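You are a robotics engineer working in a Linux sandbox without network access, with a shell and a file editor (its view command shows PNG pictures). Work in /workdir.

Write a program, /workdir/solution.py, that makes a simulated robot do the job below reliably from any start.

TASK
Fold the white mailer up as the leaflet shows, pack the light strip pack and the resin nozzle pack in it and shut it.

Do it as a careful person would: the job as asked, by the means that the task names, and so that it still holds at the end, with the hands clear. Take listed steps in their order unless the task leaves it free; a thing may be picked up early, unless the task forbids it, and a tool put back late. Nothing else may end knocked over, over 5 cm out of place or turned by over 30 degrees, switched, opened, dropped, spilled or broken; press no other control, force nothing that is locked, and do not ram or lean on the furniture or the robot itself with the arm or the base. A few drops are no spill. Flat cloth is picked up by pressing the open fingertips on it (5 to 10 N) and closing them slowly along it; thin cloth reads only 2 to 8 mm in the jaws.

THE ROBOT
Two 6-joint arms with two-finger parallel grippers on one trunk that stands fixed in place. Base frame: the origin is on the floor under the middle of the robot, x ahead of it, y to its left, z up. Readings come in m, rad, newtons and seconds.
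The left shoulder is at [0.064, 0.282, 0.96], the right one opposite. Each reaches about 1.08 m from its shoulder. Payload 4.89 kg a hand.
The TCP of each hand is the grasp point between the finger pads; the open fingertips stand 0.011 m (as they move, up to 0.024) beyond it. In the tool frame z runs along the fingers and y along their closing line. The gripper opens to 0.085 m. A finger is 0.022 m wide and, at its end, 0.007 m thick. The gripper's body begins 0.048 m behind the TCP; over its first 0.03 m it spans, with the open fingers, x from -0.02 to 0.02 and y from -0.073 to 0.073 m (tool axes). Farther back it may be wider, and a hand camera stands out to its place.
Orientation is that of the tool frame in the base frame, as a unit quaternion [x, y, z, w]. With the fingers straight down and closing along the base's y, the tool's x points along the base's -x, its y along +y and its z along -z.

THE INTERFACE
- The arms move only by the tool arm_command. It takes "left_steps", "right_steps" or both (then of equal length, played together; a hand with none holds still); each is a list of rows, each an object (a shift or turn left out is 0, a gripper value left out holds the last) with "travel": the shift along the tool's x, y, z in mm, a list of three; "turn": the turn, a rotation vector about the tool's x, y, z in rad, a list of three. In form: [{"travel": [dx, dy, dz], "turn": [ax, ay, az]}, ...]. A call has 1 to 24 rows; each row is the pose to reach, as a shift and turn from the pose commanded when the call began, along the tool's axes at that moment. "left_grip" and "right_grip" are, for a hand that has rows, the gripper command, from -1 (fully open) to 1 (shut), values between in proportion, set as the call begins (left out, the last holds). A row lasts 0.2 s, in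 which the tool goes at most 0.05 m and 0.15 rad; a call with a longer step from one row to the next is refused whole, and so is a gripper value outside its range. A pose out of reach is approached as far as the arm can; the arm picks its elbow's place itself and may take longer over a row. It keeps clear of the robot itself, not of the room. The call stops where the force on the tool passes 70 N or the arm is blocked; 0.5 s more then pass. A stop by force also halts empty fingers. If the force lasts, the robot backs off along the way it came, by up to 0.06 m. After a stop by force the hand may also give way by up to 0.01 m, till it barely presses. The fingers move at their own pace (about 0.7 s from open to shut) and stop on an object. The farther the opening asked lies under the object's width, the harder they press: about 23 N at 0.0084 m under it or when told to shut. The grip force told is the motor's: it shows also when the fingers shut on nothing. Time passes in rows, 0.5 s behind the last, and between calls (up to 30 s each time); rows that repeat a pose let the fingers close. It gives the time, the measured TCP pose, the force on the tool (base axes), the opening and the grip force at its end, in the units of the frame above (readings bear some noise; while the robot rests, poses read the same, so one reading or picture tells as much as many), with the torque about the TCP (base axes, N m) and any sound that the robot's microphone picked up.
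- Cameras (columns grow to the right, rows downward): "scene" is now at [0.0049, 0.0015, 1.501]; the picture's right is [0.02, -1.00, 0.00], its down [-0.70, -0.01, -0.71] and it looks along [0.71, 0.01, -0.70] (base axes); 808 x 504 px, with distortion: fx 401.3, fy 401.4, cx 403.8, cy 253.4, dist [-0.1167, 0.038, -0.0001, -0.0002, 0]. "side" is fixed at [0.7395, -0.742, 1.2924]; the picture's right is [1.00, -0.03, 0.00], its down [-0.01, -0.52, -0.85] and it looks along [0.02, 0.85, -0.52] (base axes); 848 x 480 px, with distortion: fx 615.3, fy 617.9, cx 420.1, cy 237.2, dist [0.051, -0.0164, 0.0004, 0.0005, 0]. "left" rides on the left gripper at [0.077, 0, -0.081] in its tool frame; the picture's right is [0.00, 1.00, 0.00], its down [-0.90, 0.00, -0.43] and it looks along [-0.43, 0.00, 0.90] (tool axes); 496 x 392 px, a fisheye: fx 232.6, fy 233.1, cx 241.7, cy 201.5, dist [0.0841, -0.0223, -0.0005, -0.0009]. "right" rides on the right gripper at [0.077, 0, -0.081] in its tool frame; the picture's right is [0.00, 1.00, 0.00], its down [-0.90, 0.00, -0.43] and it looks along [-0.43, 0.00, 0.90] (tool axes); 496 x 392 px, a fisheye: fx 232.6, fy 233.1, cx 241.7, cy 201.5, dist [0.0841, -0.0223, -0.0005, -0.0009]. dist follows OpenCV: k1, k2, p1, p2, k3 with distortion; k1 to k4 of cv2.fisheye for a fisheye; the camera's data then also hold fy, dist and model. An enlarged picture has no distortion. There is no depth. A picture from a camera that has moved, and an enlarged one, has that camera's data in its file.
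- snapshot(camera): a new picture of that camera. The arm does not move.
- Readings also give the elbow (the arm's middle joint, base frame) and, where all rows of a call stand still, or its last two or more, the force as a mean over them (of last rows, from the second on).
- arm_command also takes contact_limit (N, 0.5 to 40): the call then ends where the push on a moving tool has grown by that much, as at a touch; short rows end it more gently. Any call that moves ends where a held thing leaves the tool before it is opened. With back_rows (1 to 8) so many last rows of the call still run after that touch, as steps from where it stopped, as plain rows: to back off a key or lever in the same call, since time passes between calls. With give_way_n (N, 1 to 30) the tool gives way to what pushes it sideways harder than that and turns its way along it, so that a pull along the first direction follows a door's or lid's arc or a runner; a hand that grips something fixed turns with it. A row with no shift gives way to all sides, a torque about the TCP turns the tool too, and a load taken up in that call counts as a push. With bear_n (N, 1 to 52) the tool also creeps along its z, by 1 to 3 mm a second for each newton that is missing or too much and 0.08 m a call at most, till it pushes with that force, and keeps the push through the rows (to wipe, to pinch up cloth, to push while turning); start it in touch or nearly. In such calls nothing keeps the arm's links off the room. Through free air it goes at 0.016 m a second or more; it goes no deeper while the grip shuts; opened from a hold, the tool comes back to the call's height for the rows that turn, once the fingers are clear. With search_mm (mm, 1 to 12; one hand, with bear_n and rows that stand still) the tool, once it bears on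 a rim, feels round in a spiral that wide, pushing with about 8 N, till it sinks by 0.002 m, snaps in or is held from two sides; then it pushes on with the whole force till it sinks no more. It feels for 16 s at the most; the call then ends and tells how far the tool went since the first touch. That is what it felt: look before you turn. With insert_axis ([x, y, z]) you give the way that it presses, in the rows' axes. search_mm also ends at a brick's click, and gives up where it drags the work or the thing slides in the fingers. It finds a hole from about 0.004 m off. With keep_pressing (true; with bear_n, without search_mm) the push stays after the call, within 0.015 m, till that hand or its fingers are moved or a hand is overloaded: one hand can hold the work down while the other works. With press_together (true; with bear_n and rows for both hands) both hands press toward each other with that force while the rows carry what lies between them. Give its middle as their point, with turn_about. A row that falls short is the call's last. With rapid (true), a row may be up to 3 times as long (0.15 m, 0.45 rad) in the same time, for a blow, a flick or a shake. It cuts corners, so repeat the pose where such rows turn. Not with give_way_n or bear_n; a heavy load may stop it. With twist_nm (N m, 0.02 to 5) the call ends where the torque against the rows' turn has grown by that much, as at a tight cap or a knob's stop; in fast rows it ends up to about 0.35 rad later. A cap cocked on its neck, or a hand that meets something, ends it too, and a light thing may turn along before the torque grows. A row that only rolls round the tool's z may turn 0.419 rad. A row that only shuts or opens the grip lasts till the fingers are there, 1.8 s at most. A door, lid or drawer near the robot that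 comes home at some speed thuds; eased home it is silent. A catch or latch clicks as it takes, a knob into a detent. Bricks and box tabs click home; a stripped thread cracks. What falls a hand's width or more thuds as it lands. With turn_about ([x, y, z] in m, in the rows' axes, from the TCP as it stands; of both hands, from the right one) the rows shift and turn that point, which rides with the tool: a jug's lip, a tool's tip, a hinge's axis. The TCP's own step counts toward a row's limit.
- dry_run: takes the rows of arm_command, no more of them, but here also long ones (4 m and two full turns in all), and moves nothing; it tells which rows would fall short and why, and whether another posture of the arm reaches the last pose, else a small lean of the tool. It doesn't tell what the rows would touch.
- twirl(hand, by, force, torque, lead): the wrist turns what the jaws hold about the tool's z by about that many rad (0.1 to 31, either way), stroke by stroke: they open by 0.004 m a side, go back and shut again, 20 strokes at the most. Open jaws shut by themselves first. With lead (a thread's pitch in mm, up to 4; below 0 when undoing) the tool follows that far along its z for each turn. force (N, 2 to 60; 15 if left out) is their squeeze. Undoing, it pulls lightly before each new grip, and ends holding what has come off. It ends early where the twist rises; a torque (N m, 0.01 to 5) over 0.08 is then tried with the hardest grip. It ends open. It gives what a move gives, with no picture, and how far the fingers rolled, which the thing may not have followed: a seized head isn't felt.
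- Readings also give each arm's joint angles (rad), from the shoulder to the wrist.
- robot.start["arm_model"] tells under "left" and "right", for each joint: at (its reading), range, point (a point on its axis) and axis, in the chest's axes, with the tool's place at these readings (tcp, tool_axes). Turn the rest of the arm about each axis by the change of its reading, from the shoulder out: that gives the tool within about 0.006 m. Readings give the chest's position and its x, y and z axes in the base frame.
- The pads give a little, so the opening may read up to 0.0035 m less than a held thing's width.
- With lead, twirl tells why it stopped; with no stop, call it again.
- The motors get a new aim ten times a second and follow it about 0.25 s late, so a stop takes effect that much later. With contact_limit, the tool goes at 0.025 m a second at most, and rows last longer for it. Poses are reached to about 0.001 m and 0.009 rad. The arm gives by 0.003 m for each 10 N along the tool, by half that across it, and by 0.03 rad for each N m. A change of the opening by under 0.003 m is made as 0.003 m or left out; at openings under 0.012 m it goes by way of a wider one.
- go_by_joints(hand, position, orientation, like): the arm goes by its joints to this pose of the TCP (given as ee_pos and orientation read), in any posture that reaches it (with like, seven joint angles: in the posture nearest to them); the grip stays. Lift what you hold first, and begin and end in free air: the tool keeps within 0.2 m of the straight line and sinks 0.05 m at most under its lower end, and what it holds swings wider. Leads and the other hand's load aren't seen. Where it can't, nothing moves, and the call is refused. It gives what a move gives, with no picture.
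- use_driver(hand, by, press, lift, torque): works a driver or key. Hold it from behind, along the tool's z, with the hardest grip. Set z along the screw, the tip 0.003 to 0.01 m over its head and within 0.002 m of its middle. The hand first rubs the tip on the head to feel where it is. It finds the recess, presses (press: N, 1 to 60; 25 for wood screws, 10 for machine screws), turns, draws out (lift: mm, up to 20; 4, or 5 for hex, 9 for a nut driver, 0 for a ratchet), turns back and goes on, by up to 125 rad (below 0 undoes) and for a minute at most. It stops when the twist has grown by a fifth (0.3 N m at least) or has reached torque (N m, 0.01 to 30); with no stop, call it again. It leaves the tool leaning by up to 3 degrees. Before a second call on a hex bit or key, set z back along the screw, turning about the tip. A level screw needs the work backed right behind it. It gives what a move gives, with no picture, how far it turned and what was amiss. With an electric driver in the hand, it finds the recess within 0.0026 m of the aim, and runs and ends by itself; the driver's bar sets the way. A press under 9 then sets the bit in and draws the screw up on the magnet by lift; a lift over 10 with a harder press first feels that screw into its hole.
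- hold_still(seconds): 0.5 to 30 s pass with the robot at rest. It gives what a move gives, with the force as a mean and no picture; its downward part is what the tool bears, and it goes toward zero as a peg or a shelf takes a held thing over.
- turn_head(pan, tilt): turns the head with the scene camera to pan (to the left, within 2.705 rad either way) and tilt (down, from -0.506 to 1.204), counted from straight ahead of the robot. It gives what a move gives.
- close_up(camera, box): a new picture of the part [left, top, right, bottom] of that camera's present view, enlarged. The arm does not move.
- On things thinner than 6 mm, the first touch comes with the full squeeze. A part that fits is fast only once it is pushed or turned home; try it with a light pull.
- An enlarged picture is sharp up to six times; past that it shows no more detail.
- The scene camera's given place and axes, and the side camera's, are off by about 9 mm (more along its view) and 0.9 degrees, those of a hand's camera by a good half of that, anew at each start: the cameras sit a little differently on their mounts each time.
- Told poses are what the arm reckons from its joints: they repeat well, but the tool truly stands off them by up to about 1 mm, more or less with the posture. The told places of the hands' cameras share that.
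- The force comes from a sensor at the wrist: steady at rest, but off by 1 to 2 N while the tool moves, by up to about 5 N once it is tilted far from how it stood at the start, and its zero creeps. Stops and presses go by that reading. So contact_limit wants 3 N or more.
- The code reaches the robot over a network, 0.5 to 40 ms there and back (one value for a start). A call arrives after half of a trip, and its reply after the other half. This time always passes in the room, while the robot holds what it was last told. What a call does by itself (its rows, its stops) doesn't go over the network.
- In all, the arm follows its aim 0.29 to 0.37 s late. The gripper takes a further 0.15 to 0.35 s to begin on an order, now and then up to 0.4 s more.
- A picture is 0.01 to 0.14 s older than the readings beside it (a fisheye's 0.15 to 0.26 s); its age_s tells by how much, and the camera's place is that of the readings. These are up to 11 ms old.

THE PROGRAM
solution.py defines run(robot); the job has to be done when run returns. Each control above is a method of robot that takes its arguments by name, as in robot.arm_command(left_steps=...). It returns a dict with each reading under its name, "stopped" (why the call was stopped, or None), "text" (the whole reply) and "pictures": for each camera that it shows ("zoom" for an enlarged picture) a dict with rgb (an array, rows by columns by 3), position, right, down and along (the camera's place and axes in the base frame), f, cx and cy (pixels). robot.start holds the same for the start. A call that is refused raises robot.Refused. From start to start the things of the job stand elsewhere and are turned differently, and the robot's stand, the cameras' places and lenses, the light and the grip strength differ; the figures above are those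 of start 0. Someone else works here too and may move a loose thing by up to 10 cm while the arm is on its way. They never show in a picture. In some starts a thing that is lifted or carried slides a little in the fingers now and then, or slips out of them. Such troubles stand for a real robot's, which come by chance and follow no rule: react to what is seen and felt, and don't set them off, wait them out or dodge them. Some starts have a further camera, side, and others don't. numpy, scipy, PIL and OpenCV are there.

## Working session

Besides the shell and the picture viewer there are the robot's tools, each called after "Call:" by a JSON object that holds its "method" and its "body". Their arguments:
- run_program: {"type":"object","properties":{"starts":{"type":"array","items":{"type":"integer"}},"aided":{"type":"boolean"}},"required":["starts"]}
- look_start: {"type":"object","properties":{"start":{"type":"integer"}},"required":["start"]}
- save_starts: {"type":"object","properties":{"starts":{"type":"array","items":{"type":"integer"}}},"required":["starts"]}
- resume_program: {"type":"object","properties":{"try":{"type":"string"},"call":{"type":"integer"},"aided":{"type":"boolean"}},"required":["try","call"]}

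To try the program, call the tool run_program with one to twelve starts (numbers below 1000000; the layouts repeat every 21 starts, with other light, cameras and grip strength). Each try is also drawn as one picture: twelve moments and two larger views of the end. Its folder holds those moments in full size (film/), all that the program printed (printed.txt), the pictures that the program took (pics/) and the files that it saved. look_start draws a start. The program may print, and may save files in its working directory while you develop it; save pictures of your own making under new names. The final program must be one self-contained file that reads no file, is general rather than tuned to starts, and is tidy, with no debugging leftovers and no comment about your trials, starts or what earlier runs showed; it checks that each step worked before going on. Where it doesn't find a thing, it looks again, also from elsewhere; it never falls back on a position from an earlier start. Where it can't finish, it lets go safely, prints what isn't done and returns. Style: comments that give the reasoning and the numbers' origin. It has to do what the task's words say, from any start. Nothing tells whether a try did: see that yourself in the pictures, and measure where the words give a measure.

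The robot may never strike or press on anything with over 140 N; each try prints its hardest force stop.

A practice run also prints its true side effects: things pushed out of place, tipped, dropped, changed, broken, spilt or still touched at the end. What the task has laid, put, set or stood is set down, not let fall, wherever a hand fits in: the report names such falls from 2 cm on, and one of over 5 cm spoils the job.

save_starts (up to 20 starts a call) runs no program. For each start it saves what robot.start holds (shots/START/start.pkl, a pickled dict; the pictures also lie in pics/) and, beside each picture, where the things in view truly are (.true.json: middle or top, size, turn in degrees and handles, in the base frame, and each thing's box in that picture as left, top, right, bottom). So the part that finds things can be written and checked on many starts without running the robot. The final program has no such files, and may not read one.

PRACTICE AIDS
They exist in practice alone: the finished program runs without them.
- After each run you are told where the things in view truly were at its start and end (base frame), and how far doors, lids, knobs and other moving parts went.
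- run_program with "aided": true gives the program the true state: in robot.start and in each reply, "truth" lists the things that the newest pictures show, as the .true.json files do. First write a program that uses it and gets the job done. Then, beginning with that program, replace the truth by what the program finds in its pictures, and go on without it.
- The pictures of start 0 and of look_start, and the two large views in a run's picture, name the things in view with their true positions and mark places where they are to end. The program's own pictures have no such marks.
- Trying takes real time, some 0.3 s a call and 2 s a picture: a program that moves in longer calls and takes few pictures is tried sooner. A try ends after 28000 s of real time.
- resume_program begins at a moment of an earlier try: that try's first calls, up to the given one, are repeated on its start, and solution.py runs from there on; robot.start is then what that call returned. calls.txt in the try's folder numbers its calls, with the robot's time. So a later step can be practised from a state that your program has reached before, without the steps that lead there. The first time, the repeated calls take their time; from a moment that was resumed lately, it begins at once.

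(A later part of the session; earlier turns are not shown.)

```bash
cd /workdir && sed -n 1,300p src/d_job.py
```

```text
# ------------------------------------------------------------------------------------------------
# The ways of the fingertips. Places follow from the mailer's shape above: the end walls stand at
# v = -54 and 54, the ears hinge at u = 84.8, the side walls at 88.2, the rim is 60.6 high, and the
# upright lid's tuck flap hinges at 164.9. The hands lean so that linkage and camera clear the card,
# the table's edge and the other hand.

LID_HINGE = np.array([0, 54, 60.6])
ENDS = {"back": 1, "front": -1}
LOW = attitude(out=30, back=-35)

# Where there is a choice, the later holds lean farther, for an arm that is short of reach or of room.
BACK_HOLD = Hold((40, 90, CARD), attitude(out=10, spin=90), 24)
FLAP_HOLDS = (Hold((182, 12, CARD), attitude(out=5, spin=90), 50), Hold((182, 12, CARD), attitude(out=28, spin=90), 50),
              Hold((181, -5, CARD), turn(Z, 35) @ attitude(back=-25), 40))
FLOOR_HOLDS = Hold((46, -3, CARD), attitude(out=11, spin=90), 24), Hold((12, 22, CARD), attitude(back=-25), 40)
WALL_HOLD = Hold((91, -3, 62), attitude(out=32, spin=90), 70)
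TUCK_HOLDS = (Hold((20, 54, 183), attitude(back=-5, spin=90), 0),
              Hold((40, 54, 183), attitude(out=25, back=-5, spin=90), 0))
# Leaning 38 degrees, the palm meets the 62 mm high wall before the fingertips meet the base.
LOCK_HOLD = Hold((84.7, 18, 8), attitude(back=-38), 12)
EAR_TIPS = Hold((86, 8, 22), attitude(back=-33), 0)
# The hand's lean (out, back) under the flat side flap, and at the upright one.
FLAP_LEANS = ((30, -35), (30, -35)), ((-10, -35), (20, -25))
# In the box, the hand leans 15 degrees to clear the lid.
IN_BOX = attitude(back=-15)
WHOLE_BOX = list(product((-80, 80), (-46, 46), [0]))


def under_edge(u, edge, axes=LOW):
    """Two poses that bring the shut fingers under card that overhangs the table up to v = edge."""
    return [touching(np.array([u, edge + v, -24]), Z, axes) for v in (-20, 12)]


def under_base(angle):
    """Under the flat front wall, with the base turned up about the back wall's crease."""
    c, s = cos_sin(angle)
    return touching(np.array([35, 54 - 152 * c, 1.4 + 152 * s]), s * V + c * Z, LOW)


def on_front(angle):
    c, s = cos_sin(angle)
    return touching(np.array([35, -54 - 45 * c, 1.4 + 45 * s]), s * V + c * Z,
                    attitude(out=30, back=np.interp(angle, (30, 130), (-35, -15))))


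def on_back(angle, u=50):
    """The fingers start under the lid's far end, where the gap is widest, and slide down toward the wall."""
    c, s = cos_sin(angle)
    radius = np.interp(angle, (45, 85, 130), (180, 145, 70))
    return touching(np.array([u, 54 + radius * c, 1.4 + radius * s]), -s * V + c * Z,
                    attitude(out=np.interp(angle, (110, 145), (58, 35)),
                             back=np.interp(angle, (30, 70, 100), (-10, 22, 10))))


def on_ear(end, angle):
    c, s = cos_sin(angle)
    radius = np.interp(angle, (70, 110), (42, 36))
    if end < 0:
        axes = attitude(out=np.interp(angle, (0, 90, 140), (15, 25, 20)),
                        back=np.interp(angle, (0, 90, 140), (-15, -5, 5)))
    else:
        axes = attitude(out=np.interp(angle, (40, 90, 140), (45, 32, 20)),
                        back=np.interp(angle, (0, 40, 90, 140), (12, 8, -7, -17)))
    point, axes = touching(np.array([84.8 + radius * c, end * (54 - radius * s), 10]), -s * U - end * c * V, axes)
    # A push high up would fold the wall instead of the ear: the fingertip runs 3 mm over the card.
    lowest = (point + axes @ [0, 0, tip_depth(0)] + fingertip(0) @ axes.T)[:, 2].min()
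    return point + Z * (CARD + 3.2 - lowest), axes


def under_flap(lean, angle):
    """Under the part of the side flap that overhangs the table."""
    c, s = cos_sin(angle)
    (out, last_out), (back, last_back) = zip(*lean)
    return touching(np.array([88.2 + 90 * c, np.interp(angle, (20, 60), (-38, -25)), 1.4 + 90 * s]), -s * U + c * Z,
                    attitude(np.interp(angle, (20, 93), (out, last_out)), np.interp(angle, (50, 93), (back, last_back))))


def on_flap(angle):
    """The inboard finger of the open hand rolls the flap up and over; the other comes to stand outside it.

    `angle` counts on from the outer wall's 90 degrees through both top creases. The way runs 1.5 mm
    outside the true one, because a wall that is pushed past upright folds the ears in.
    """
    outer, roll = min(angle, 90), max(angle - 90, 0)
    place = np.array([89.7, 10, 1.4])
    for length, slope in ((58.9, outer), (7, outer + roll / 2),
                          (np.interp(roll, (0, 90, 120, 135), (36, 30, 35, 44)), outer + roll)):
        c, s = cos_sin(slope)
        place = place + length * np.array([c, 0, s])
    out = np.interp(angle, (40, 90, 135, 180, 210, 225), (55, 50, 40, 25, 15, 8))
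    return touching(place, -s * U + c * Z, attitude(out=out, back=-38), 40)


def inside_lid(angle):
    """On the lid's inner face, `angle` up from lying flat behind the box."""
    c, s = cos_sin(angle)
    return touching(LID_HINGE + [50, 85 * c, 85 * s], s * V - c * Z, attitude(out=25, back=-25))


def on_wing(angle):
    c, s = cos_sin(angle)
    axes = turn(Z, np.interp(angle, (0, 90, 150), (15, -15, -45))) @ attitude(out=65)
    return touching(np.array([77.1 + 36 * c, 54 - 36 * s, 118]), -s * U - c * V, axes)


def on_lid(pose, angle):
    """A pose written for the upright lid, carried along as the lid closes by `angle`."""
    swing = turn(U, angle)
    return LID_HINGE + swing @ (pose[0] - LID_HINGE), swing @ pose[1]


def tuck_bent(top, angle):
    """The pinching hand tips forward about the crease; the lid leans back 20 degrees to keep the wrist clear."""
    swing = turn(U, angle)
    return on_lid(tips_at((20, 54, 164.9) + swing @ (18 * Z), swing @ TUCK_HOLDS[0].axes), -20 * angle / top)


def on_tuck(lid, tuck, lean, radius=34):
    """The front finger of the hand, open by 34 mm, on the tuck flap's outer face."""
    c, s = cos_sin(lid + tuck)
    hinge = LID_HINGE + turn(U, lid) @ (104.3 * Z)
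    return touching(hinge + radius * np.array([0, -s, c]), np.array([0, -c, -s]), attitude(back=lean, spin=90), 34)


def astride(lid):
    """One fingertip on the tuck flap and one on the lid: the corner between them cannot open.

    Held at 114 degrees, the flap passes inside the front wall.
    """
    point, axes = on_tuck(lid, 114, min(0, 38 - lid), 30)
    outside, along_tuck = turn(U, lid) @ V, turn(U, lid + 114) @ Z
    rear = point + axes @ [0, -17, tip_depth(34)]
    gap = (rear - LID_HINGE) @ outside - CARD / 2
    return point - along_tuck * gap / (along_tuck @ outside), axes


def on_top(angle, lean):
    """The rear finger on the lid, 73 mm from its hinge, and the front one 34 mm nearer the edge."""
    rear = LID_HINGE + turn(U, angle) @ [0, CARD / 2, 73.4]
    return tips_at(rear, attitude(back=lean, spin=90), 34, -17)


# ------------------------------------------------------------------------------------------------
# The job

# A crease of this card springs back by about 60 degrees from the farthest that it was bent (by
# half, if that was less than 120), and by less when it is held there for ten seconds.
SPRING_BACK = 60


class Job(Bench):
    def __init__(self, robot):
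        super().__init__(robot)
        self.clicks_before = {}

    def fold(self, crease, bend, top, least, limit):
        """Bends a crease to `top` degrees, and on toward `limit` if it then rests at under `least`."""
        for _ in range(3):
            if self.folds[crease] >= least:
                return
            self.expect({crease: max(top - SPRING_BACK, top / 2)})
            bend(top)
            self.look()
            top = min(top + least + 4 - self.folds[crease], limit)
        if self.folds[crease] < least - 5:
            raise Trouble(f"the {crease} does not stay folded")

    def reach_under(self, side, poses):
        self.travel(side, poses[0], 0, height=110)
        self.go(side, poses[1], step=15)

    # ---- leaflet, picture 1: the blank lies flat, the lid away from the robot

    def lay_out(self):
        self.park(*HAND)
        if self.table is None:
            self.find_blank()
            from_above = self.calibrate()
            self.table = Table(self.eyes.shot("scene"), from_above, self.box)
        self.end_wall_station()
        # The folding happens here and near here, so this is where the cameras have to be exact.
        self.calibrate()

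    # ---- picture 2: front and back wall

    def end_wall_station(self):
        """Brings the front wall over the table's edge. Tells which hand folds the back wall, and the other's hold."""
        under, back = under_edge(35, -113), [on_back(16, 120), *map(on_back, (16, 45, 70, 100, 150))]
        choices = list(product((self.lead, -self.lead), FLAP_HOLDS))
        ways = [[Stage(-side, under + [under_base(40), under_base(75)], BACK_HOLD),
                 Stage(-side, under + [on_front(70), on_front(150), held(hold)], BASE_HOLD),
                 Stage(side, back, hold)] for side, hold in choices]
        self.survey()
        return choices[self.station(ways, skew=2.6 if self.folds["front"] < 75 else None)]

    def end_walls(self):
        side, hold = self.end_wall_station()
        if self.folds["back"] < 22 and self.folds["front"] < 20:
            self.crease_back(-side)
        if self.folds["back"] < 60:
            self.press_base(side, 28)
            self.fold("front", partial(self.front_wall, -side), 146, 80, 153)
            self.hold(-side, hold, 30)
            self.let_go(side, (0, 0, 60), (100, 0, 100))
        else:
            self.hold(-side, hold, 30)
        self.look()
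        # Past 151 degrees the lid would strike the front wall.
        self.fold("back", partial(self.back_wall, side), 145, 80, 151)
        self.let_go(-side, (30, 0, 100))

    def crease_back(self, side):
        """No finger gets under the lid while it lies flat. So the back wall is held down and the overhanging
        front is lifted by 75 degrees: laid down again, the blank keeps its lid 30 degrees up."""
        self.hold(-side, BACK_HOLD, 20)
        self.reach_under(side, under_edge(35, -113))
        self.expect({"back": 31})
        self.go(side, *map(under_base, np.linspace(0, 75, 12)), step=12, still=5)
        self.log('base up', side)  #dev
        self.go(side, *map(under_base, np.linspace(75, 20, 6)), step=20)
        self.go(side, self.here(side, (0, -45, 0)))
        self.go(side, self.here(side, (120, 0, 60)))
        self.let_go(-side, (0, 0, 140))

    def front_wall(self, side, top):
        self.reach_under(side, under_edge(35, -113))
        self.go(side, *map(on_front, np.linspace(0, 130, 14)), step=8, still=2)
        self.overbend(side, on_front, -1, top)
        self.go(side, self.here(side, (20, -30, 30)), self.here(side, (150, -30, 100)))

    def back_wall(self, side, top):
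        self.travel(side, on_back(16, 120), 0)
        self.go(side, on_back(16), step=20)
        self.go(side, *map(on_back, np.linspace(16, 130, 20)), step=12, still=2)
        self.overbend(side, on_back, 1, top)
        self.go(side, self.here(side, (130, 0, 20)))

    def overbend(self, side, push, end, top):
        """Bends a wall on from 130 degrees until the fingertip, as measured, holds it at `top`.

        From 130 degrees on the ears meet the flaps and push back, and the arm gives under that load.
        """
        asked = 130
        for _ in range(5):
            point, axes = self.box.local_pose(self.hands.pose(side), side)
            corners = point + axes @ [0, 0, tip_depth(0)] + fingertip(0) @ axes.T
            outward, up = end * corners[:, 1] - 54, corners[:, 2] - 1.4
            reached = np.degrees(np.arctan2(up, outward) + 1.4 / np.hypot(up, outward)).max()
            if reached > top - 0.7 or np.linalg.norm(self.hands.force(side)) > 30:
                break
            way = np.linspace(asked, asked + (top - reached) * 1.2, 4)
            self.go(side, *map(push, way[1:]), step=3, still=3)
            asked = way[-1]
        self.log('over %.1f %.1f' % (asked, reached), side)  #dev
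        self.hands.wait(12)
        self.go(side, *map(push, np.linspace(asked, 70, 14)), step=15)

    # ---- picture 3: the four ears

    def ear(self, side, end):
        def bend(top):
            # Overbending the wall leaves its ears up to 25 degrees bent back; the fingers come down behind that.
            self.swing(side, push, -48, top, (50, 0, 30), 130)
            self.hands.wait(5)
            self.go(side, *map(push, np.linspace(top, 60, 8)), step=8)
            self.go(side, self.here(side, (60, 0, 50)))

        push = partial(on_ear, ENDS[end])
        poses = [shifted(push(-48), (50, 0, 95)), shifted(push(-48), (50, 0, 30)), *map(push, (-48, 45, 150))]
        self.hold(-side, FLAP_HOLDS[self.station([[Stage(side, poses, hold)] for hold in FLAP_HOLDS])], 30)
        # From 65 degrees on, the rising side wall pushes an ear the rest of the way.
        self.fold(f"{HAND[side]} {end} ear", bend, 150, 65, 165)
        self.let_go(-side, (30, 0, 100))

    def swing(self, side, push, start, top, offset, height):
        """Comes in by way of `offset`, and takes a small flap round from behind `start` degrees to `top`."""
        self.travel(side, shifted(push(start), offset), 0, height)
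        self.go(side, push(start), step=20)
        self.go(side, *map(push, np.linspace(start, 90, 10)), step=6)
        self.go(side, *map(push, np.linspace(90, top, 6)), step=5, still=3)

    # ---- pictures 4 and 5: the side walls go up, roll in over the ears and lock in the base

    def locked(self, side):
        """The tabs cannot be seen in their slots, but they click as they go home."""
        return self.hands.clicks > self.clicks_before.get(side, np.inf)

    def raise_side(self, side):
        """At 43 degrees there is room for the open hand between the flap and the table."""
        def lift(top):
            push = partial(under_flap, lean)
            self.reach_under(side, under_edge(178, -50, push(0)[1]))
            self.go(side, *map(push, np.linspace(0, 50, 6)), step=10)
            self.go(side, *map(push, np.linspace(50, top, 6)), step=6, still=10)
            self.log('side up', side)  #dev
            self.go(side, *map(push, np.linspace(top, 33, 6)), step=15)
            self.go(side, self.here(side, (40, -50, 0)))
```

```bash
cd /workdir && sed -n 300,590p src/d_job.py; cat dev/build.py; cat dev/aid.py; cat dev/lg.sh
```

```text
        choices = list(zip(FLAP_LEANS, FLOOR_HOLDS)) + list(product(FLAP_LEANS, [WALL_HOLD] * self.locked(-side)))
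        ways = [[Stage(side, [*under_edge(178, -50, attitude(*lean[0])), under_flap(lean, 60), under_flap(lean, 96),
                              shifted(under_flap(lean, 33), (40, -50, 0))], hold)] for lean, hold in choices]
        # The finger goes under the flap at u = 178, where each degree of skew takes 3 mm of the overhang.
        lean, hold = choices[self.station(ways, skew=1.5)]
        self.hold(-side, hold, 24)
        self.fold(f"{HAND[side]} wall", lift, 93, 43, 100)
        self.let_go(-side, (0, 0, 60), (130, -20, 110))

    def side_wall(self, side):
        wall, top, inner, *ears = (f"{HAND[side]} {name}" for name in ("wall", "top", "inner", "front ear", "back ear"))
        if not self.locked(side):
            self.survey()
            if self.folds[wall] < 38:
                self.raise_side(side)
            holds = [FLOOR_HOLDS[0]] + [WALL_HOLD] * self.locked(-side)
            roll = [shifted(on_flap(39), (30, 0, 15)), *map(on_flap, (39, 90, 135, 180, 225)), held(LOCK_HOLD)]
            helping = Stage(-side, [held(EAR_TIPS), inside_lid(108), inside_lid(53)], LOCK_HOLD)
            ways = [[Stage(side, roll, hold), helping] for hold in holds]
            self.hold(-side, holds[self.station(ways, carried=[85 * U, -85 * U])], 24)
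            self.expect(dict.fromkeys((wall, top, inner), 50))
            self.unsure.update(ENDS)
            self.roll_side(side)
            self.lock(side)
        if self.locked(side):
            self.folds.update(dict.fromkeys((top, inner, *ears), 90))
            self.unsure -= {top, inner}
            self.expect({wall: 90, "front": 88, "back": 86})
            self.survey()
        if not self.locked(side) or self.folds[wall] < 80:
            raise Trouble(f"the {wall} has not locked")

    def roll_side(self, side):
        self.travel(side, shifted(on_flap(39), (30, 0, 15)), 40, height=170)
        self.go(side, on_flap(39), step=20)
        # The free flap pushes back with 10 N at most.
        caught = self.go(side, *map(on_flap, np.r_[39:90:5j, 90:225:13j]), step=7, still=2, contact_limit=16)
        self.fine('rolled', side)  #dev
        if caught:
            raise Trouble("the flap does not roll over the ears")

    def lock(self, side):
        """The jaws draw the inner wall upright, and the palm presses the top strip till the tabs click."""
        self.clicks_before[side] = self.hands.clicks
        axes = LOCK_HOLD.axes
        # The inner finger keeps its place behind the card while the hand moves to the wall's middle, u = 84.7.
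        self.go(side, tips_at((69.6, 18, 20), axes, 40), step=4, still=2)
        self.go(side, tips_at((79, 18, 19), axes, 22), opening=22, step=3, still=2)
        self.go(side, held(LOCK_HOLD, 14), opening=12, step=3, still=4)
        self.go(side, self.here(side, (0, 0, -15)), step=2, contact_limit=6)
        self.fine('touch', side)  #dev
        self.clamp(side)
        self.bear(side, 25, still=14, keep_pressing=True)
        self.fine('bear', side)  #dev
        self.let_go(-side, (0, 0, 60), (130, -20, 110))
        if not self.locked(side) and not self.locked(-side):
            self.square_walls(-side)
        for force in (32, 40, 46):
            if not self.locked(side):
                self.bear(side, 5, opening=13, still=8)
                self.clamp(side)
                self.bear(side, force, still=20, keep_pressing=True)
                self.fine('bear', side)  #dev
            if not self.locked(side):
                # Tabs that were drawn too far spring back across their slots.
                self.bear(side, force, opening=13, still=20, keep_pressing=True)
                self.fine('open', side)  #dev
        if self.locked(side) and self.folds["lid"] > -5:
            self.lid_back(-side)
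        self.unclamp(side)

    def clamp(self, side):
        """The tabs stand over their slots once the jaws read under 10 mm. A harder grip would only brake the press."""
        asked = 8.7
        for _ in range(4):
            self.go(side, opening=asked, still=7)
            if self.locked(side) or self.hands.opening(side) < 10:
                return
            asked -= self.hands.opening(side) - 9.2

    def square_walls(self, side):
        """End walls that lean outward lift their ears' tips, and these keep the top strip from going down.
        The free hand pinches the two tips on its own side and brings them down: that squares both walls."""
        self.travel(side, tips_at(EAR_TIPS.point + 3 * U, EAR_TIPS.axes, 36), 36, height=130)
        self.go(side, held(EAR_TIPS), opening=0, step=2, still=5)
        self.go(side, self.here(side, (0, 0, -17)), step=1, contact_limit=12)
        self.fine('ears down', -side)  #dev
        self.unclamp(side)
        self.fine('ears off', -side)  #dev

    def unclamp(self, side):
        self.open_jaws(side, 36)
        self.let_go(side)
        point = np.r_[self.here(side)[0][:2], 130]
        self.go(side, (point, IN_BOX), (point + [110, 0, 20], IN_BOX), step=25)

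    def lid_back(self, side):
        """Bends the lid till it rests 10 degrees back, clear of the other flap and of the hands over the box."""
        self.travel(side, inside_lid(108), 0, height=170)
        self.expect({"lid": -10})
        self.go(side, *map(inside_lid, np.linspace(108, 53, 7)), step=10, still=10)
        self.log('lid back', side)  #dev
        self.go(side, inside_lid(85), inside_lid(108), shifted(inside_lid(108), (120, -30, 20)))

    # ---- the packs go in side by side

    def packed(self, name):
        """Whether the head sees the pack's colour through the box's mouth; a pack inside fills a tenth of it."""
        mouth = self.box.point([(-76, -50, 61), (76, -50, 61), (76, 50, 61), (-76, 50, 61)])
        camera = self.eyes.zoom(mouth)
        inside = np.zeros(camera.picture["rgb"].shape[:2], "u1")
        cv2.fillConvexPoly(inside, camera.project(mouth).astype("i4"), 1)
        share = (coloured(camera, name, self.eyes.greys["scene"]) & inside).sum() / inside.sum()
        note('  share', name, round(share, 3))  #dev
        return share > 0.04

    def pack_in(self, name):
        side = self.lead
        # The packs lie on the table's right part: they come in over the box's right wall. The left hand has its
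        # forearm on the box's side, and passes the lid farther off.
        lane = 235 if side == RIGHT else 315
        stops = [tips_at((side * u, -8, z), IN_BOX, 48) for u, z in ((lane, 34), (175, 34), (175, 88))]
        self.station([[Stage(side, stops + [tips_at((u, 5, 9), IN_BOX) for u in (-24, 19)], None)]],
                     carried=WHOLE_BOX + [(lane, -8, 0)])
        if not self.packed(name):
            second = any(self.packed(other) for other in PACKS if other != name)
            if second:
                self.nudge()
            self.pick(name, self.find_pack(name))
            point, axes = self.here(side)
            # Low over the table, so that a slip does no harm: round the lid's wing, and up only beside the wall.
            self.carry((np.array([side * max(side * point[0], lane), *point[1:]]), axes), *stops[:2])
            self.pack_under_hand(name, self.box.origin[2] + 25)  #dev
            self.look()
            # The linkage is 122 mm wide at the rim's height, the mouth 160: the hand has 20 mm to either side.
            u = -20 if second else 19
            self.carry(self.here(side, (0, 0, 54)), tips_at((u, -8, 88), IN_BOX, 48), tips_at((u, 3, 84), IN_BOX, 48))
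            self.feel_to(side, tips_at((u, 5, 42), IN_BOX, 48), 6)
            self.set_down()
            self.pack_under_hand(name, self.box.origin[2] + CARD)  #dev
            self.go(side, tips_at((235, -8, 110), IN_BOX))
            self.survey()
            if not self.packed(name):
                raise Trouble(f"the {name} is not in the box")
        self.loose.pop(name, None)

    def nudge(self):
        """The open hand fits only into the middle of the box, so the first pack is pushed aside.

        It ends at u = 70, short of where the lid's wing comes down.
        """
        side = self.lead
        self.approach(side, tips_at((-24, -5, 80), IN_BOX), 0, 120)
        if not self.go(side, tips_at((-24, 5, 32), IN_BOX), tips_at((-24, 5, 9), IN_BOX), step=4, contact_limit=5):
            self.go(side, tips_at((10, 5, 9), IN_BOX), step=4, still=2, contact_limit=8)
        self.go(side, self.here(side, (-4, 0, 3)), self.here(side, (-4, 0, 80)), step=15)
        self.go(side, tips_at((235, -8, 110), IN_BOX))
        self.park(side)

    # ---- picture 6: the lid's wings and its tuck flap

    def hold_tuck(self, side, hold):
        """Pinches the tuck flap, stands the lid upright and presses it on the back wall: that holds lid and box."""
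        lid = self.folds["back"] + self.folds["lid"] - 90
        way = [(on_lid(held(hold), angle)[0], hold.axes) for angle in np.linspace(lid, 0, 4)]
        self.approach(side, shifted(way[0], (0, 6, 45)), 70, way[0][0][2] + 45)
        self.feel_to(side, way[0], 6)
        self.pinch(side, "tuck flap")
        self.expect({"lid": -2, "tuck": 4})
        self.go(side, *way, step=8)
        self.bear(side, 12, still=6, keep_pressing=True)
        self.look()

    def wings(self, side):
        def bend(top):
            self.swing(side, on_wing, -40, top, (60, 10, 20), 170)
            self.hands.wait(10)
            self.go(side, *map(on_wing, np.linspace(top, 65, 8)), step=8)
            self.go(side, self.here(side, (70, -10, 20)))

        ways = [[Stage(side, [*map(on_wing, range(-40, 161, 40))], hold)] for hold in TUCK_HOLDS]
        self.hold_tuck(-side, TUCK_HOLDS[self.station(ways)])
        # A wing that rests at under 80 degrees would come down on the side wall.
        self.fold(f"{HAND[side]} wing", bend, 152, 80, 165)
        self.open_jaws(-side, 50)
        self.let_go(-side, (0, 0, 25), (170, -60, 35))
        self.expect({"lid": -5, "tuck": 0})

    def bend_tuck(self, side, top):
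        pose = partial(tuck_bent, top)
        self.hold_tuck(side, TUCK_HOLDS[0])
        self.hands.aim[side] = self.hands.pose(side)
        self.expect({"lid": -9, "tuck": top / 2})
        self.go(side, *map(pose, np.linspace(0, top, 12)), step=15)
        self.log('tuck bent', side)  #dev
        self.hands.wait(10)
        self.go(side, *map(pose, np.linspace(top, top - 55, 6)), step=15)
        self.open_jaws(side, 24)
        point, axes = self.here(side)
        self.go(side, (point - 50 * axes[:, 2], axes), step=15)
        self.go(side, self.here(side, (150, 0, 20)))

    # ---- picture 7: shut

    def close(self):
        side = self.lead
        if self.folds["lid"] < 45:
            poses = [(on_lid(held(TUCK_HOLDS[0]), -15)[0], TUCK_HOLDS[0].axes), tuck_bent(100, 50), tuck_bent(100, 100),
                     on_tuck(-8, 15, -8), *map(astride, (8, 38, 68)), on_top(93, 5)]
            sides = side, -side
            side = sides[self.station([[Stage(side, poses, WALL_HOLD)] for side in sides], carried=WHOLE_BOX)]
            self.hold(-side, WALL_HOLD, 25, height=130)
            # Half a right angle is enough for a fingertip to take the tuck flap from above.
            self.fold("tuck", partial(self.bend_tuck, side), 102, 35, 108)
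            self.tuck_in(side)
            self.let_go(-side, (50, 0, 60))
        else:
            self.look()
            self.travel(side, on_top(50, 0), 34)
            self.go(side, on_top(72, 0), on_top(86, 5), step=5)
        # The lid comes to lie on the ears and the front wall at 92 degrees. Held there, its crease sets.
        self.go(side, on_top(93, 5), step=2, contact_limit=15, still=2)
        self.log('lid home', side)  #dev
        self.hands.wait(10)
        self.go(side, self.here(side, (0, 0, 25)), step=5)
        self.go(side, self.here(side, (0, 0, 80)))
        self.park(*HAND)
        self.hands.wait(10)
        self.look()
        if not self.lid_is_down():
            raise Trouble("the lid is not shut")

    def tuck_in(self, side):
        way = [on_tuck(*row) for row in np.linspace((-8, 15, -8), (8, 114, 0), 10)]
        self.travel(side, way[0], 34, height=240)
        self.expect({"lid": 0, "tuck": 55})
        self.go(side, *way, step=6)
        self.go(side, *map(astride, np.linspace(8, 68, 13)), step=6, still=2)
        self.log('lid 68', side)  #dev
        # At 68 degrees the flap's edge is 10 mm below the rim. The front finger lifts off, the rear one goes on.
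        self.go(side, *[on_top(*pair) for pair in np.linspace((68, -30), (72, 0), 5)], step=5, still=2)
        self.go(side, *[on_top(*pair) for pair in np.linspace((72, 0), (86, 5), 4)], step=5, still=2)
        self.folds.update({"lid": 90, "tuck": 90})
        self.unsure.clear()

    def lid_is_down(self):
        """A lid that stands 4 degrees open shows the shaded tuck flap where its own front strip should be."""
        strips = self.box.point([[(u, v, 62) for u in range(-60, 61, 10)] for v in (0, -45)])
        camera = self.eyes.zoom(np.vstack(strips))
        middle, front = np.median(camera.whiteness(camera.project(strips)), axis=1)
        note('  lid', middle, front)  #dev
        return front > 0.88 * middle and not any(map(self.packed, PACKS))

    def steps(self):
        def both(name, step, first):
            return [(name.format(HAND[side]), partial(step, side)) for side in (first, -first)]

        return [("lay the blank at the table's edge", self.lay_out),
                ("fold the front and back walls", self.end_walls),
                *[(f"fold the {HAND[side]} {end} ear", partial(self.ear, side, end)) for side in HAND for end in ENDS],
                *both("fold and lock the {} wall", self.side_wall, -self.lead),
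                *[(f"pack the {name}", partial(self.pack_in, name)) for name in PACKS],
                *both("fold the lid's {} wing", self.wings, RIGHT),
                ("shut the lid", self.close)]


def run(robot):
    """Each step begins by looking and skips what is done, so after a trouble it is simply tried again."""
    job = Job(robot)
    steps, troubles = job.steps(), 0
    steps = job.resumed(steps)  #dev
    while steps:
        name, step = steps[0]
        try:
            job.begins(name)  #dev
            step()
            steps, troubles = steps[1:], 0
        except Trouble as trouble:
            troubles += 1
            print(f"While trying to {name}: {trouble}.")
            job.troubled()  #dev
            job.withdraw()
            if troubles > 3:
                print("Not done:", "; ".join(name for name, _ in steps))
                return
    print("The mailer is folded, packed and shut.")
"""build.py final | dev [NAME=VALUE ...] [state.pkl] [extra.py]"""
import sys,glob
src=''.join(open(f).read() for f in sorted(glob.glob('/workdir/src/*.py')))
if sys.argv[1]=='final': src=''.join(l for l in src.splitlines(True) if not l.rstrip().endswith('#dev'))
else:
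    src+=open('/workdir/dev/aid.py').read()
    for a in sys.argv[2:]:
        if a.endswith('.pkl'): src+='RESUME.append(%r)\n'%open(a,'rb').read()
        elif a.endswith('.py'): src+=open('/workdir/dev/'+a).read()
        else: src+=a+'\n'
open('/workdir/solution.py','w').write(src)
compile(src,'solution.py','exec')


# ================================ development hooks ================================
import pickle, time
np.set_printoptions(precision=1, suppress=True, linewidth=200)
RESUME = []
QUIET = False
SHORT = {'front wall': 'front', 'back wall': 'back', 'lid': 'lid', 'tuck flap': 'tuck'}
for s_ in ('right ', 'left '):
    for a_, b_ in (('front ear', 'front ear'), ('back ear', 'back ear'), ('lid wing', 'wing'), ('outer wall', 'wall'), ('wall top', 'top'), ('inner wall', 'inner')):
        SHORT[s_ + a_] = s_ + b_
def ab(n): return n if ' ' not in n else n[0].upper() + {'front ear': 'fe', 'back ear': 'be', 'wing': 'wing', 'wall': 'out', 'top': 'top', 'inner': 'in'}[n.split(' ', 1)[1]]
def t_angles(T): return {SHORT[t['name'][13:]]: t['now'] for t in T if 'now' in t and t['name'][13:] in SHORT}
def t_thing(T, name='white mailer'):
    for t in T:
        if t['name'] == name: return t
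ARM_MODEL = {'left': {'at': [-0.03421, 0.32201, 0.0, 1.42384, 1.74411, 1.56765, -0.03264], 'range': [[-2.96706, 2.96706], [-1.65806, 1.95477], [0.0, 0.0], [0.03491, 2.86234], [-1.15192, 4.76475], [-2.96706, 2.96706], [-3.05433, 3.05433]], 'point': [[0.06, 0.42, 0.0], [0.0647, 0.2821, 0.0], [0.0647, 0.2821, 0.0], [0.1947, 0.4176, 0.4031], [0.5805, 0.4308, 0.3348], [0.5848, 0.3038, 0.3348], [0.6846, 0.3069, 0.2346]], 'axis': [[0.0, 0.0, -1.0], [-0.0341, 0.9994, 0.0], [0.0, 0.0, 0.0], [-0.0341, 0.9994, 0.0], [0.0341, -0.9994, 0.0], [0.9994, 0.0341, -0.0019], [0.0018, 0.0032, 1.0]], 'slides': [False, False, False, False, False, False, False], 'tcp': [0.6843, 0.3065, 0.0926], 'tool_axes': [[-1.0, -0.0015, 0.0018], [-0.0015, 1.0, -0.0032], [-0.0018, -0.0032, -1.0]]}, 'right': {'at': [-0.12095, 0.29339, 0.0, 1.65667, 1.94883, 1.57149, -0.1206], 'range': [[-2.96706, 2.96706], [-1.65806, 1.95477], [0.0, 0.0], [0.03491, 2.86234], [-1.15192, 4.76475], [-2.96706, 2.96706], [-3.05433, 3.05433]], 'point': [[0.06, -0.42, 0.0], [0.0766, -0.283, 0.0], [0.0766, -0.283, 0.0], [0.1828, -0.4279, 0.4068], [0.5443, -0.4718, 0.2617], [0.5597, -0.3457, 0.2617], [0.6588, -0.3579, 0.1616]], 'axis': [[0.0, 0.0, 1.0], [0.1206, 0.9927, 0.0], [0.0, 0.0, 0.0], [0.1206, 0.9927, 0.0], [-0.1206, -0.9927, 0.0], [-0.9927, 0.1206, 0.0012], [-0.0013, -0.0006, -1.0]], 'slides': [False, False, False, False, False, False, False], 'tcp': [0.6586, -0.3579, 0.0195], 'tool_axes': [[-1.0, 0.0004, 0.0013], [0.0004, 1.0, -0.0006], [-0.0013, -0.0006, -1.0]]}}
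class Proxy:
    def __init__(s, r): s.r = r; s.start = {'arm_model': ARM_MODEL, **r.start}; s.Refused = r.Refused; s.n = 0; s.T = r.start.get('truth', []); s.t0 = time.time()
    def __getattr__(s, k):
        f = getattr(s.r, k)
        def g(**a):
            s.n += 1; r = f(**a)
            if k in ('snapshot', 'close_up'): s.T = r.get('truth', [])
            return r
        return g
def note(*a):
    with open('full.log', 'a') as f: print(*a, file=f)
def keep(kind, **d):
    with open('data.pkl', 'ab') as f: pickle.dump((kind, d), f)
def slim(p):
    p = {k: v for k, v in p.items() if k != 'white'}
    p['rgb'] = cv2.imencode('.png', p['rgb'])[1]
    if 'hands' in p: p['hands'] = cv2.imencode('.png', p['hands'])[1]
    return p
def truth_text(self, box):
    T = self.hands.robot.T; m = t_thing(T); A = t_angles(T)
    d = '' if m is None else ' box %s %.0f t%s' % (box.local(np.array(m['centre']) * 1000).round().astype(int), wrap(m['yaw'] - box.yaw), m['tilt'])
    old = getattr(self, 'old', {}); ch = {k: v for k, v in A.items() if abs(v - old.get(k, 0)) >= 1.5}
    self.old = {**old, **ch}
    return d + ' ' + ' '.join(f'{ab(k)}={v:.0f}' for k, v in ch.items())
def _log(self, tag, side=RIGHT):
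    H = self.hands; p, R = self.box.local_pose(H.pose(side), side); w = H.opening(side)
    F = self.box.axes.T @ H.force(side) * [side, 1, 1]
    if not QUIET: self.eyes.zoom(self.box.point([(-200, -110, 0), (200, 110, 220)]))
    note(f"  {tag}: #{H.robot.n} t={H.reply['time_s']:.0f}", (p + R @ [0, 0, tip_depth(w)]).round().astype(int), 'F', F.round().astype(int), 'w%.0f' % w + ('' if QUIET else truth_text(self, self.box)))
def _seen(self, camera, creases, box, folds, share):
    T = self.hands.robot.T; A = t_angles(T)
    keep('look', n=self.hands.robot.n, pic=slim(camera.picture), error=self.eyes.errors['scene'], box=(self.box.origin, self.box.yaw), folds=dict(self.folds), creases=creases, truth=T)
    err = ' '.join(f'{ab(k)}:{folds[k]:.0f}/{A.get(k, np.nan):.0f}' for k in folds if k in creases or abs(folds[k] - A.get(k, folds[k])) > 5)
    note(f'  look #{self.hands.robot.n} {share:.2f} moved', self.box.local(box.origin)[:2].round().astype(int), '%.1f' % (box.yaw - self.box.yaw), '|' + truth_text(self, box), '|', err)
def _calibrated(self, pictures, first, x, scenes):
    keep('cal', pics=[slim(p) for p in pictures], first=slim(first.picture), x=x, truth=self.hands.robot.T)
    note('  calibrated', x[:4], np.round(x[4:], 2).tolist(), ['%.2f' % (a / max(b, 1)) for a, b in (agreement(*p) for p in scenes(x))], truth_text(self, Frame(x[:3], x[3])))
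def _pack_seen(self, camera, name, height, found):
    t = t_thing(self.hands.robot.T, name); H = self.hands
    keep('pack', n=H.robot.n, pic=slim(camera.picture), error=self.eyes.errors[HAND[self.lead]], name=name, height=height, grey=self.eyes.greys[HAND[self.lead]], truth=t, pose=H.pose(self.lead))
    s = '' if t is None else 'true %s %.0f t%s' % (self.box.local(np.array(t['centre']) * 1000).round(), wrap(t['yaw'] - self.box.yaw - 90, 180), t['tilt'])
    note(f'  {name} #{H.robot.n}', s, ['%.1f %s %.0f' % (m, self.box.local(f.origin)[:2], wrap(f.yaw - self.box.yaw, 180)) for m, f in found[:2]])
def _begins(self, name):
    H = self.hands; e = self.eyes
    st = dict(name=name, time=H.reply['time_s'], n=H.robot.n, box=(self.box.origin, self.box.yaw), folds=self.folds, unsure=self.unsure, table=self.table and vars(self.table), errors=e.errors, greys=e.greys,
              wide=e.wide and {**{k: v for k, v in e.wide.items() if k != 'white'}, 'rgb': e.wide['rgb'].shape}, aim=H.aim, clicks=(H.clicks, self.clicks_before), old=getattr(self, 'old', {}),
              turn=self.turn, lead=self.lead, loose={k: (f.origin, f.yaw) for k, f in self.loose.items()})
    pickle.dump(st, open('state_%d.pkl' % H.robot.n, 'wb'))
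    note(f"== {name} #{H.robot.n} t={H.reply['time_s']:.0f} real {time.time() - H.robot.t0:.0f}", st['table'] and {k: round(float(v), 1) for k, v in st['table'].items() if np.ndim(v) == 0} if 'front and' in name else '')
def _resumed(self, steps):
    if not RESUME: return steps
    st = min(map(pickle.loads, RESUME), key=lambda st: sum(np.linalg.norm(st['aim'][s][0] - self.hands.pose(s)[0]) for s in HAND) + abs(st.get('time', self.hands.reply['time_s']) - self.hands.reply['time_s']))
    self.hands.robot.n = st['n']; self.box = Frame(*st['box']); self.folds = st['folds']; self.unsure = st.get('unsure', set()); self.old = st['old']
    self.hands.clicks, self.clicks_before = st.get('clicks', (0, {}))
    if st['table']: self.table = Table.__new__(Table); vars(self.table).update(st['table'])
    self.turn, self.lead, self.loose = st['turn'], st['lead'], {k: Frame(*f) for k, f in st['loose'].items()}
    e = self.eyes; e.errors = st['errors']; e.greys = st['greys']; e.wide = st['wide'] and {**st['wide'], 'rgb': np.zeros(st['wide']['rgb'], 'u1')}; self.hands.aim = st['aim']
    steps = self.steps()
    return steps[[n for n, _ in steps].index(st['name']):]
def _troubled(self):
    import traceback, sys
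    note('TROUBLE', sys.exc_info()[1], [f'{f.name}:{f.lineno}' for f in traceback.extract_tb(sys.exc_info()[2])][1:])
    if self.eyes.wide: self.log('trouble')
    self.count = getattr(self, 'count', 0) + 1
    if self.count > MAX_TROUBLES: raise SystemExit
MAX_TROUBLES = 1
def setup(robot):
    p = Proxy(robot); job = Job(p); job.resumed(job.steps()); H = job.hands
    H.aim = {s: H.pose(s) for s in HAND}
    return p, job, H
def true_box(job):
    job.eyes.zoom(job.box.point([(-200, -110, 0), (200, 110, 220)])); m = t_thing(job.hands.robot.T)
    job.box = Frame([m['centre'][0]*1000, m['centre'][1]*1000, 730], m['yaw'])
def fine(job, tag, side):
    H = job.hands; p, R = job.box.local_pose(H.pose(side), side); w = H.opening(side)
    F = job.box.axes.T @ H.force(side) * [side, 1, 1]
    job.eyes.zoom(job.box.point([(-200, -110, 0), (200, 110, 220)])); A = t_angles(H.robot.T)
    o, t, i = (A.get(f'{HAND[side]} {n}', np.nan) for n in ('wall', 'top', 'inner'))
    tab = np.array([88.2, 1.4]) + 58.9 * np.array(cos_sin(o)) + 7 * np.array(cos_sin(o + t)) + 59.2 * np.array(cos_sin(o + t + i))
    note(f"  {tag}: #{H.robot.n}", (p + R @ [0, 0, tip_depth(w)]).round(1), 'F', F.round().astype(int), 'w%.1f g%.1f' % (w, H.read(side, 'grip_force')), 'out %.1f top %.1f in %.1f' % (o, t, i), 'tab', tab.round(1),
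         'fe %.0f be %.0f front %.1f back %.1f' % tuple(A.get(k, np.nan) for k in (f'{HAND[side]} front ear', f'{HAND[side]} back ear', 'front', 'back')))
Bench.fine = fine
Bench.log = _log; Bench.seen = _seen; Bench.calibrated = _calibrated; Bench.pack_seen = _pack_seen; Bench.begins = _begins; Bench.resumed = _resumed; Bench.troubled = _troubled
Bench.touched = lambda self, p, w: note('  felt %.1f w%.0f' % ((p[0] + p[1] @ [0, 0, tip_depth(w)])[2] - CARD, w))
_call = Hands.call
def _logged_call(self, rows, openings, options):
    why = _call(self, rows, openings, options)
    heard = re.findall('heard:.*', self.reply['text'])
    if heard: note('    #%d' % self.robot.n, heard)
    with open('calls.log', 'a') as f:
        extra = [l for l in self.reply['text'].split('\n') if not re.match(r'(left_|right_|time_s|chest|head|truth|(left|right) joints allow)', l)]
        f.write('#%d t=%.1f %s n=%d %s %s e=%s F=%s | %s\n' % (self.robot.n, self.reply['time_s'], list(rows), len(next(iter(rows.values()))), openings, {k: v for k, v in options.items() if k != 'insert_axis'},
                [(self.pose(s)[0] - self.aim[s][0]).round(1).tolist() for s in rows], [self.force(s).round().tolist() for s in HAND], ' '.join(extra)[:400]))
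    return why
Hands.call = _logged_call
_run = run
def run(robot):
    p = Proxy(robot)
    try: _run(p)
    except SystemExit: pass
    note('END #%d real %.0f' % (p.n, time.time() - p.t0))
#!/bin/bash
# short log: drops uneventful looks
for r in "$@"; do echo "##### $r"; python3 - "$r" <<'PY'
import sys,re
for l in open(f'/workdir/runs/{sys.argv[1]}/full.log'):
    l=l.rstrip()
    if l.startswith('  felt'): continue
    m=re.match(r'  look #\d+ ([\d.]+) moved \[ *(-?\d+) +(-?\d+)\] (-?[\d.]+) \| box \[ *(-?\d+) +(-?\d+) +(-?\d+)\] (-?\d+) t(\d+) (.*)\| ?(.*)',l)
    if m:
        g=m.groups()
        if float(g[0])>=0.8 and max(abs(int(g[i])) for i in (1,2,4,5))<3 and abs(float(g[3]))<1 and abs(int(g[7]))<2 and not g[9].strip(): continue
    print(re.sub(r' +',' ',l).replace('| box','|')[:200])
PY
done
```

```bash
cd /workdir && python3 dev/build.py dev MAX_TROUBLES=4
```

```text
(no output)
```

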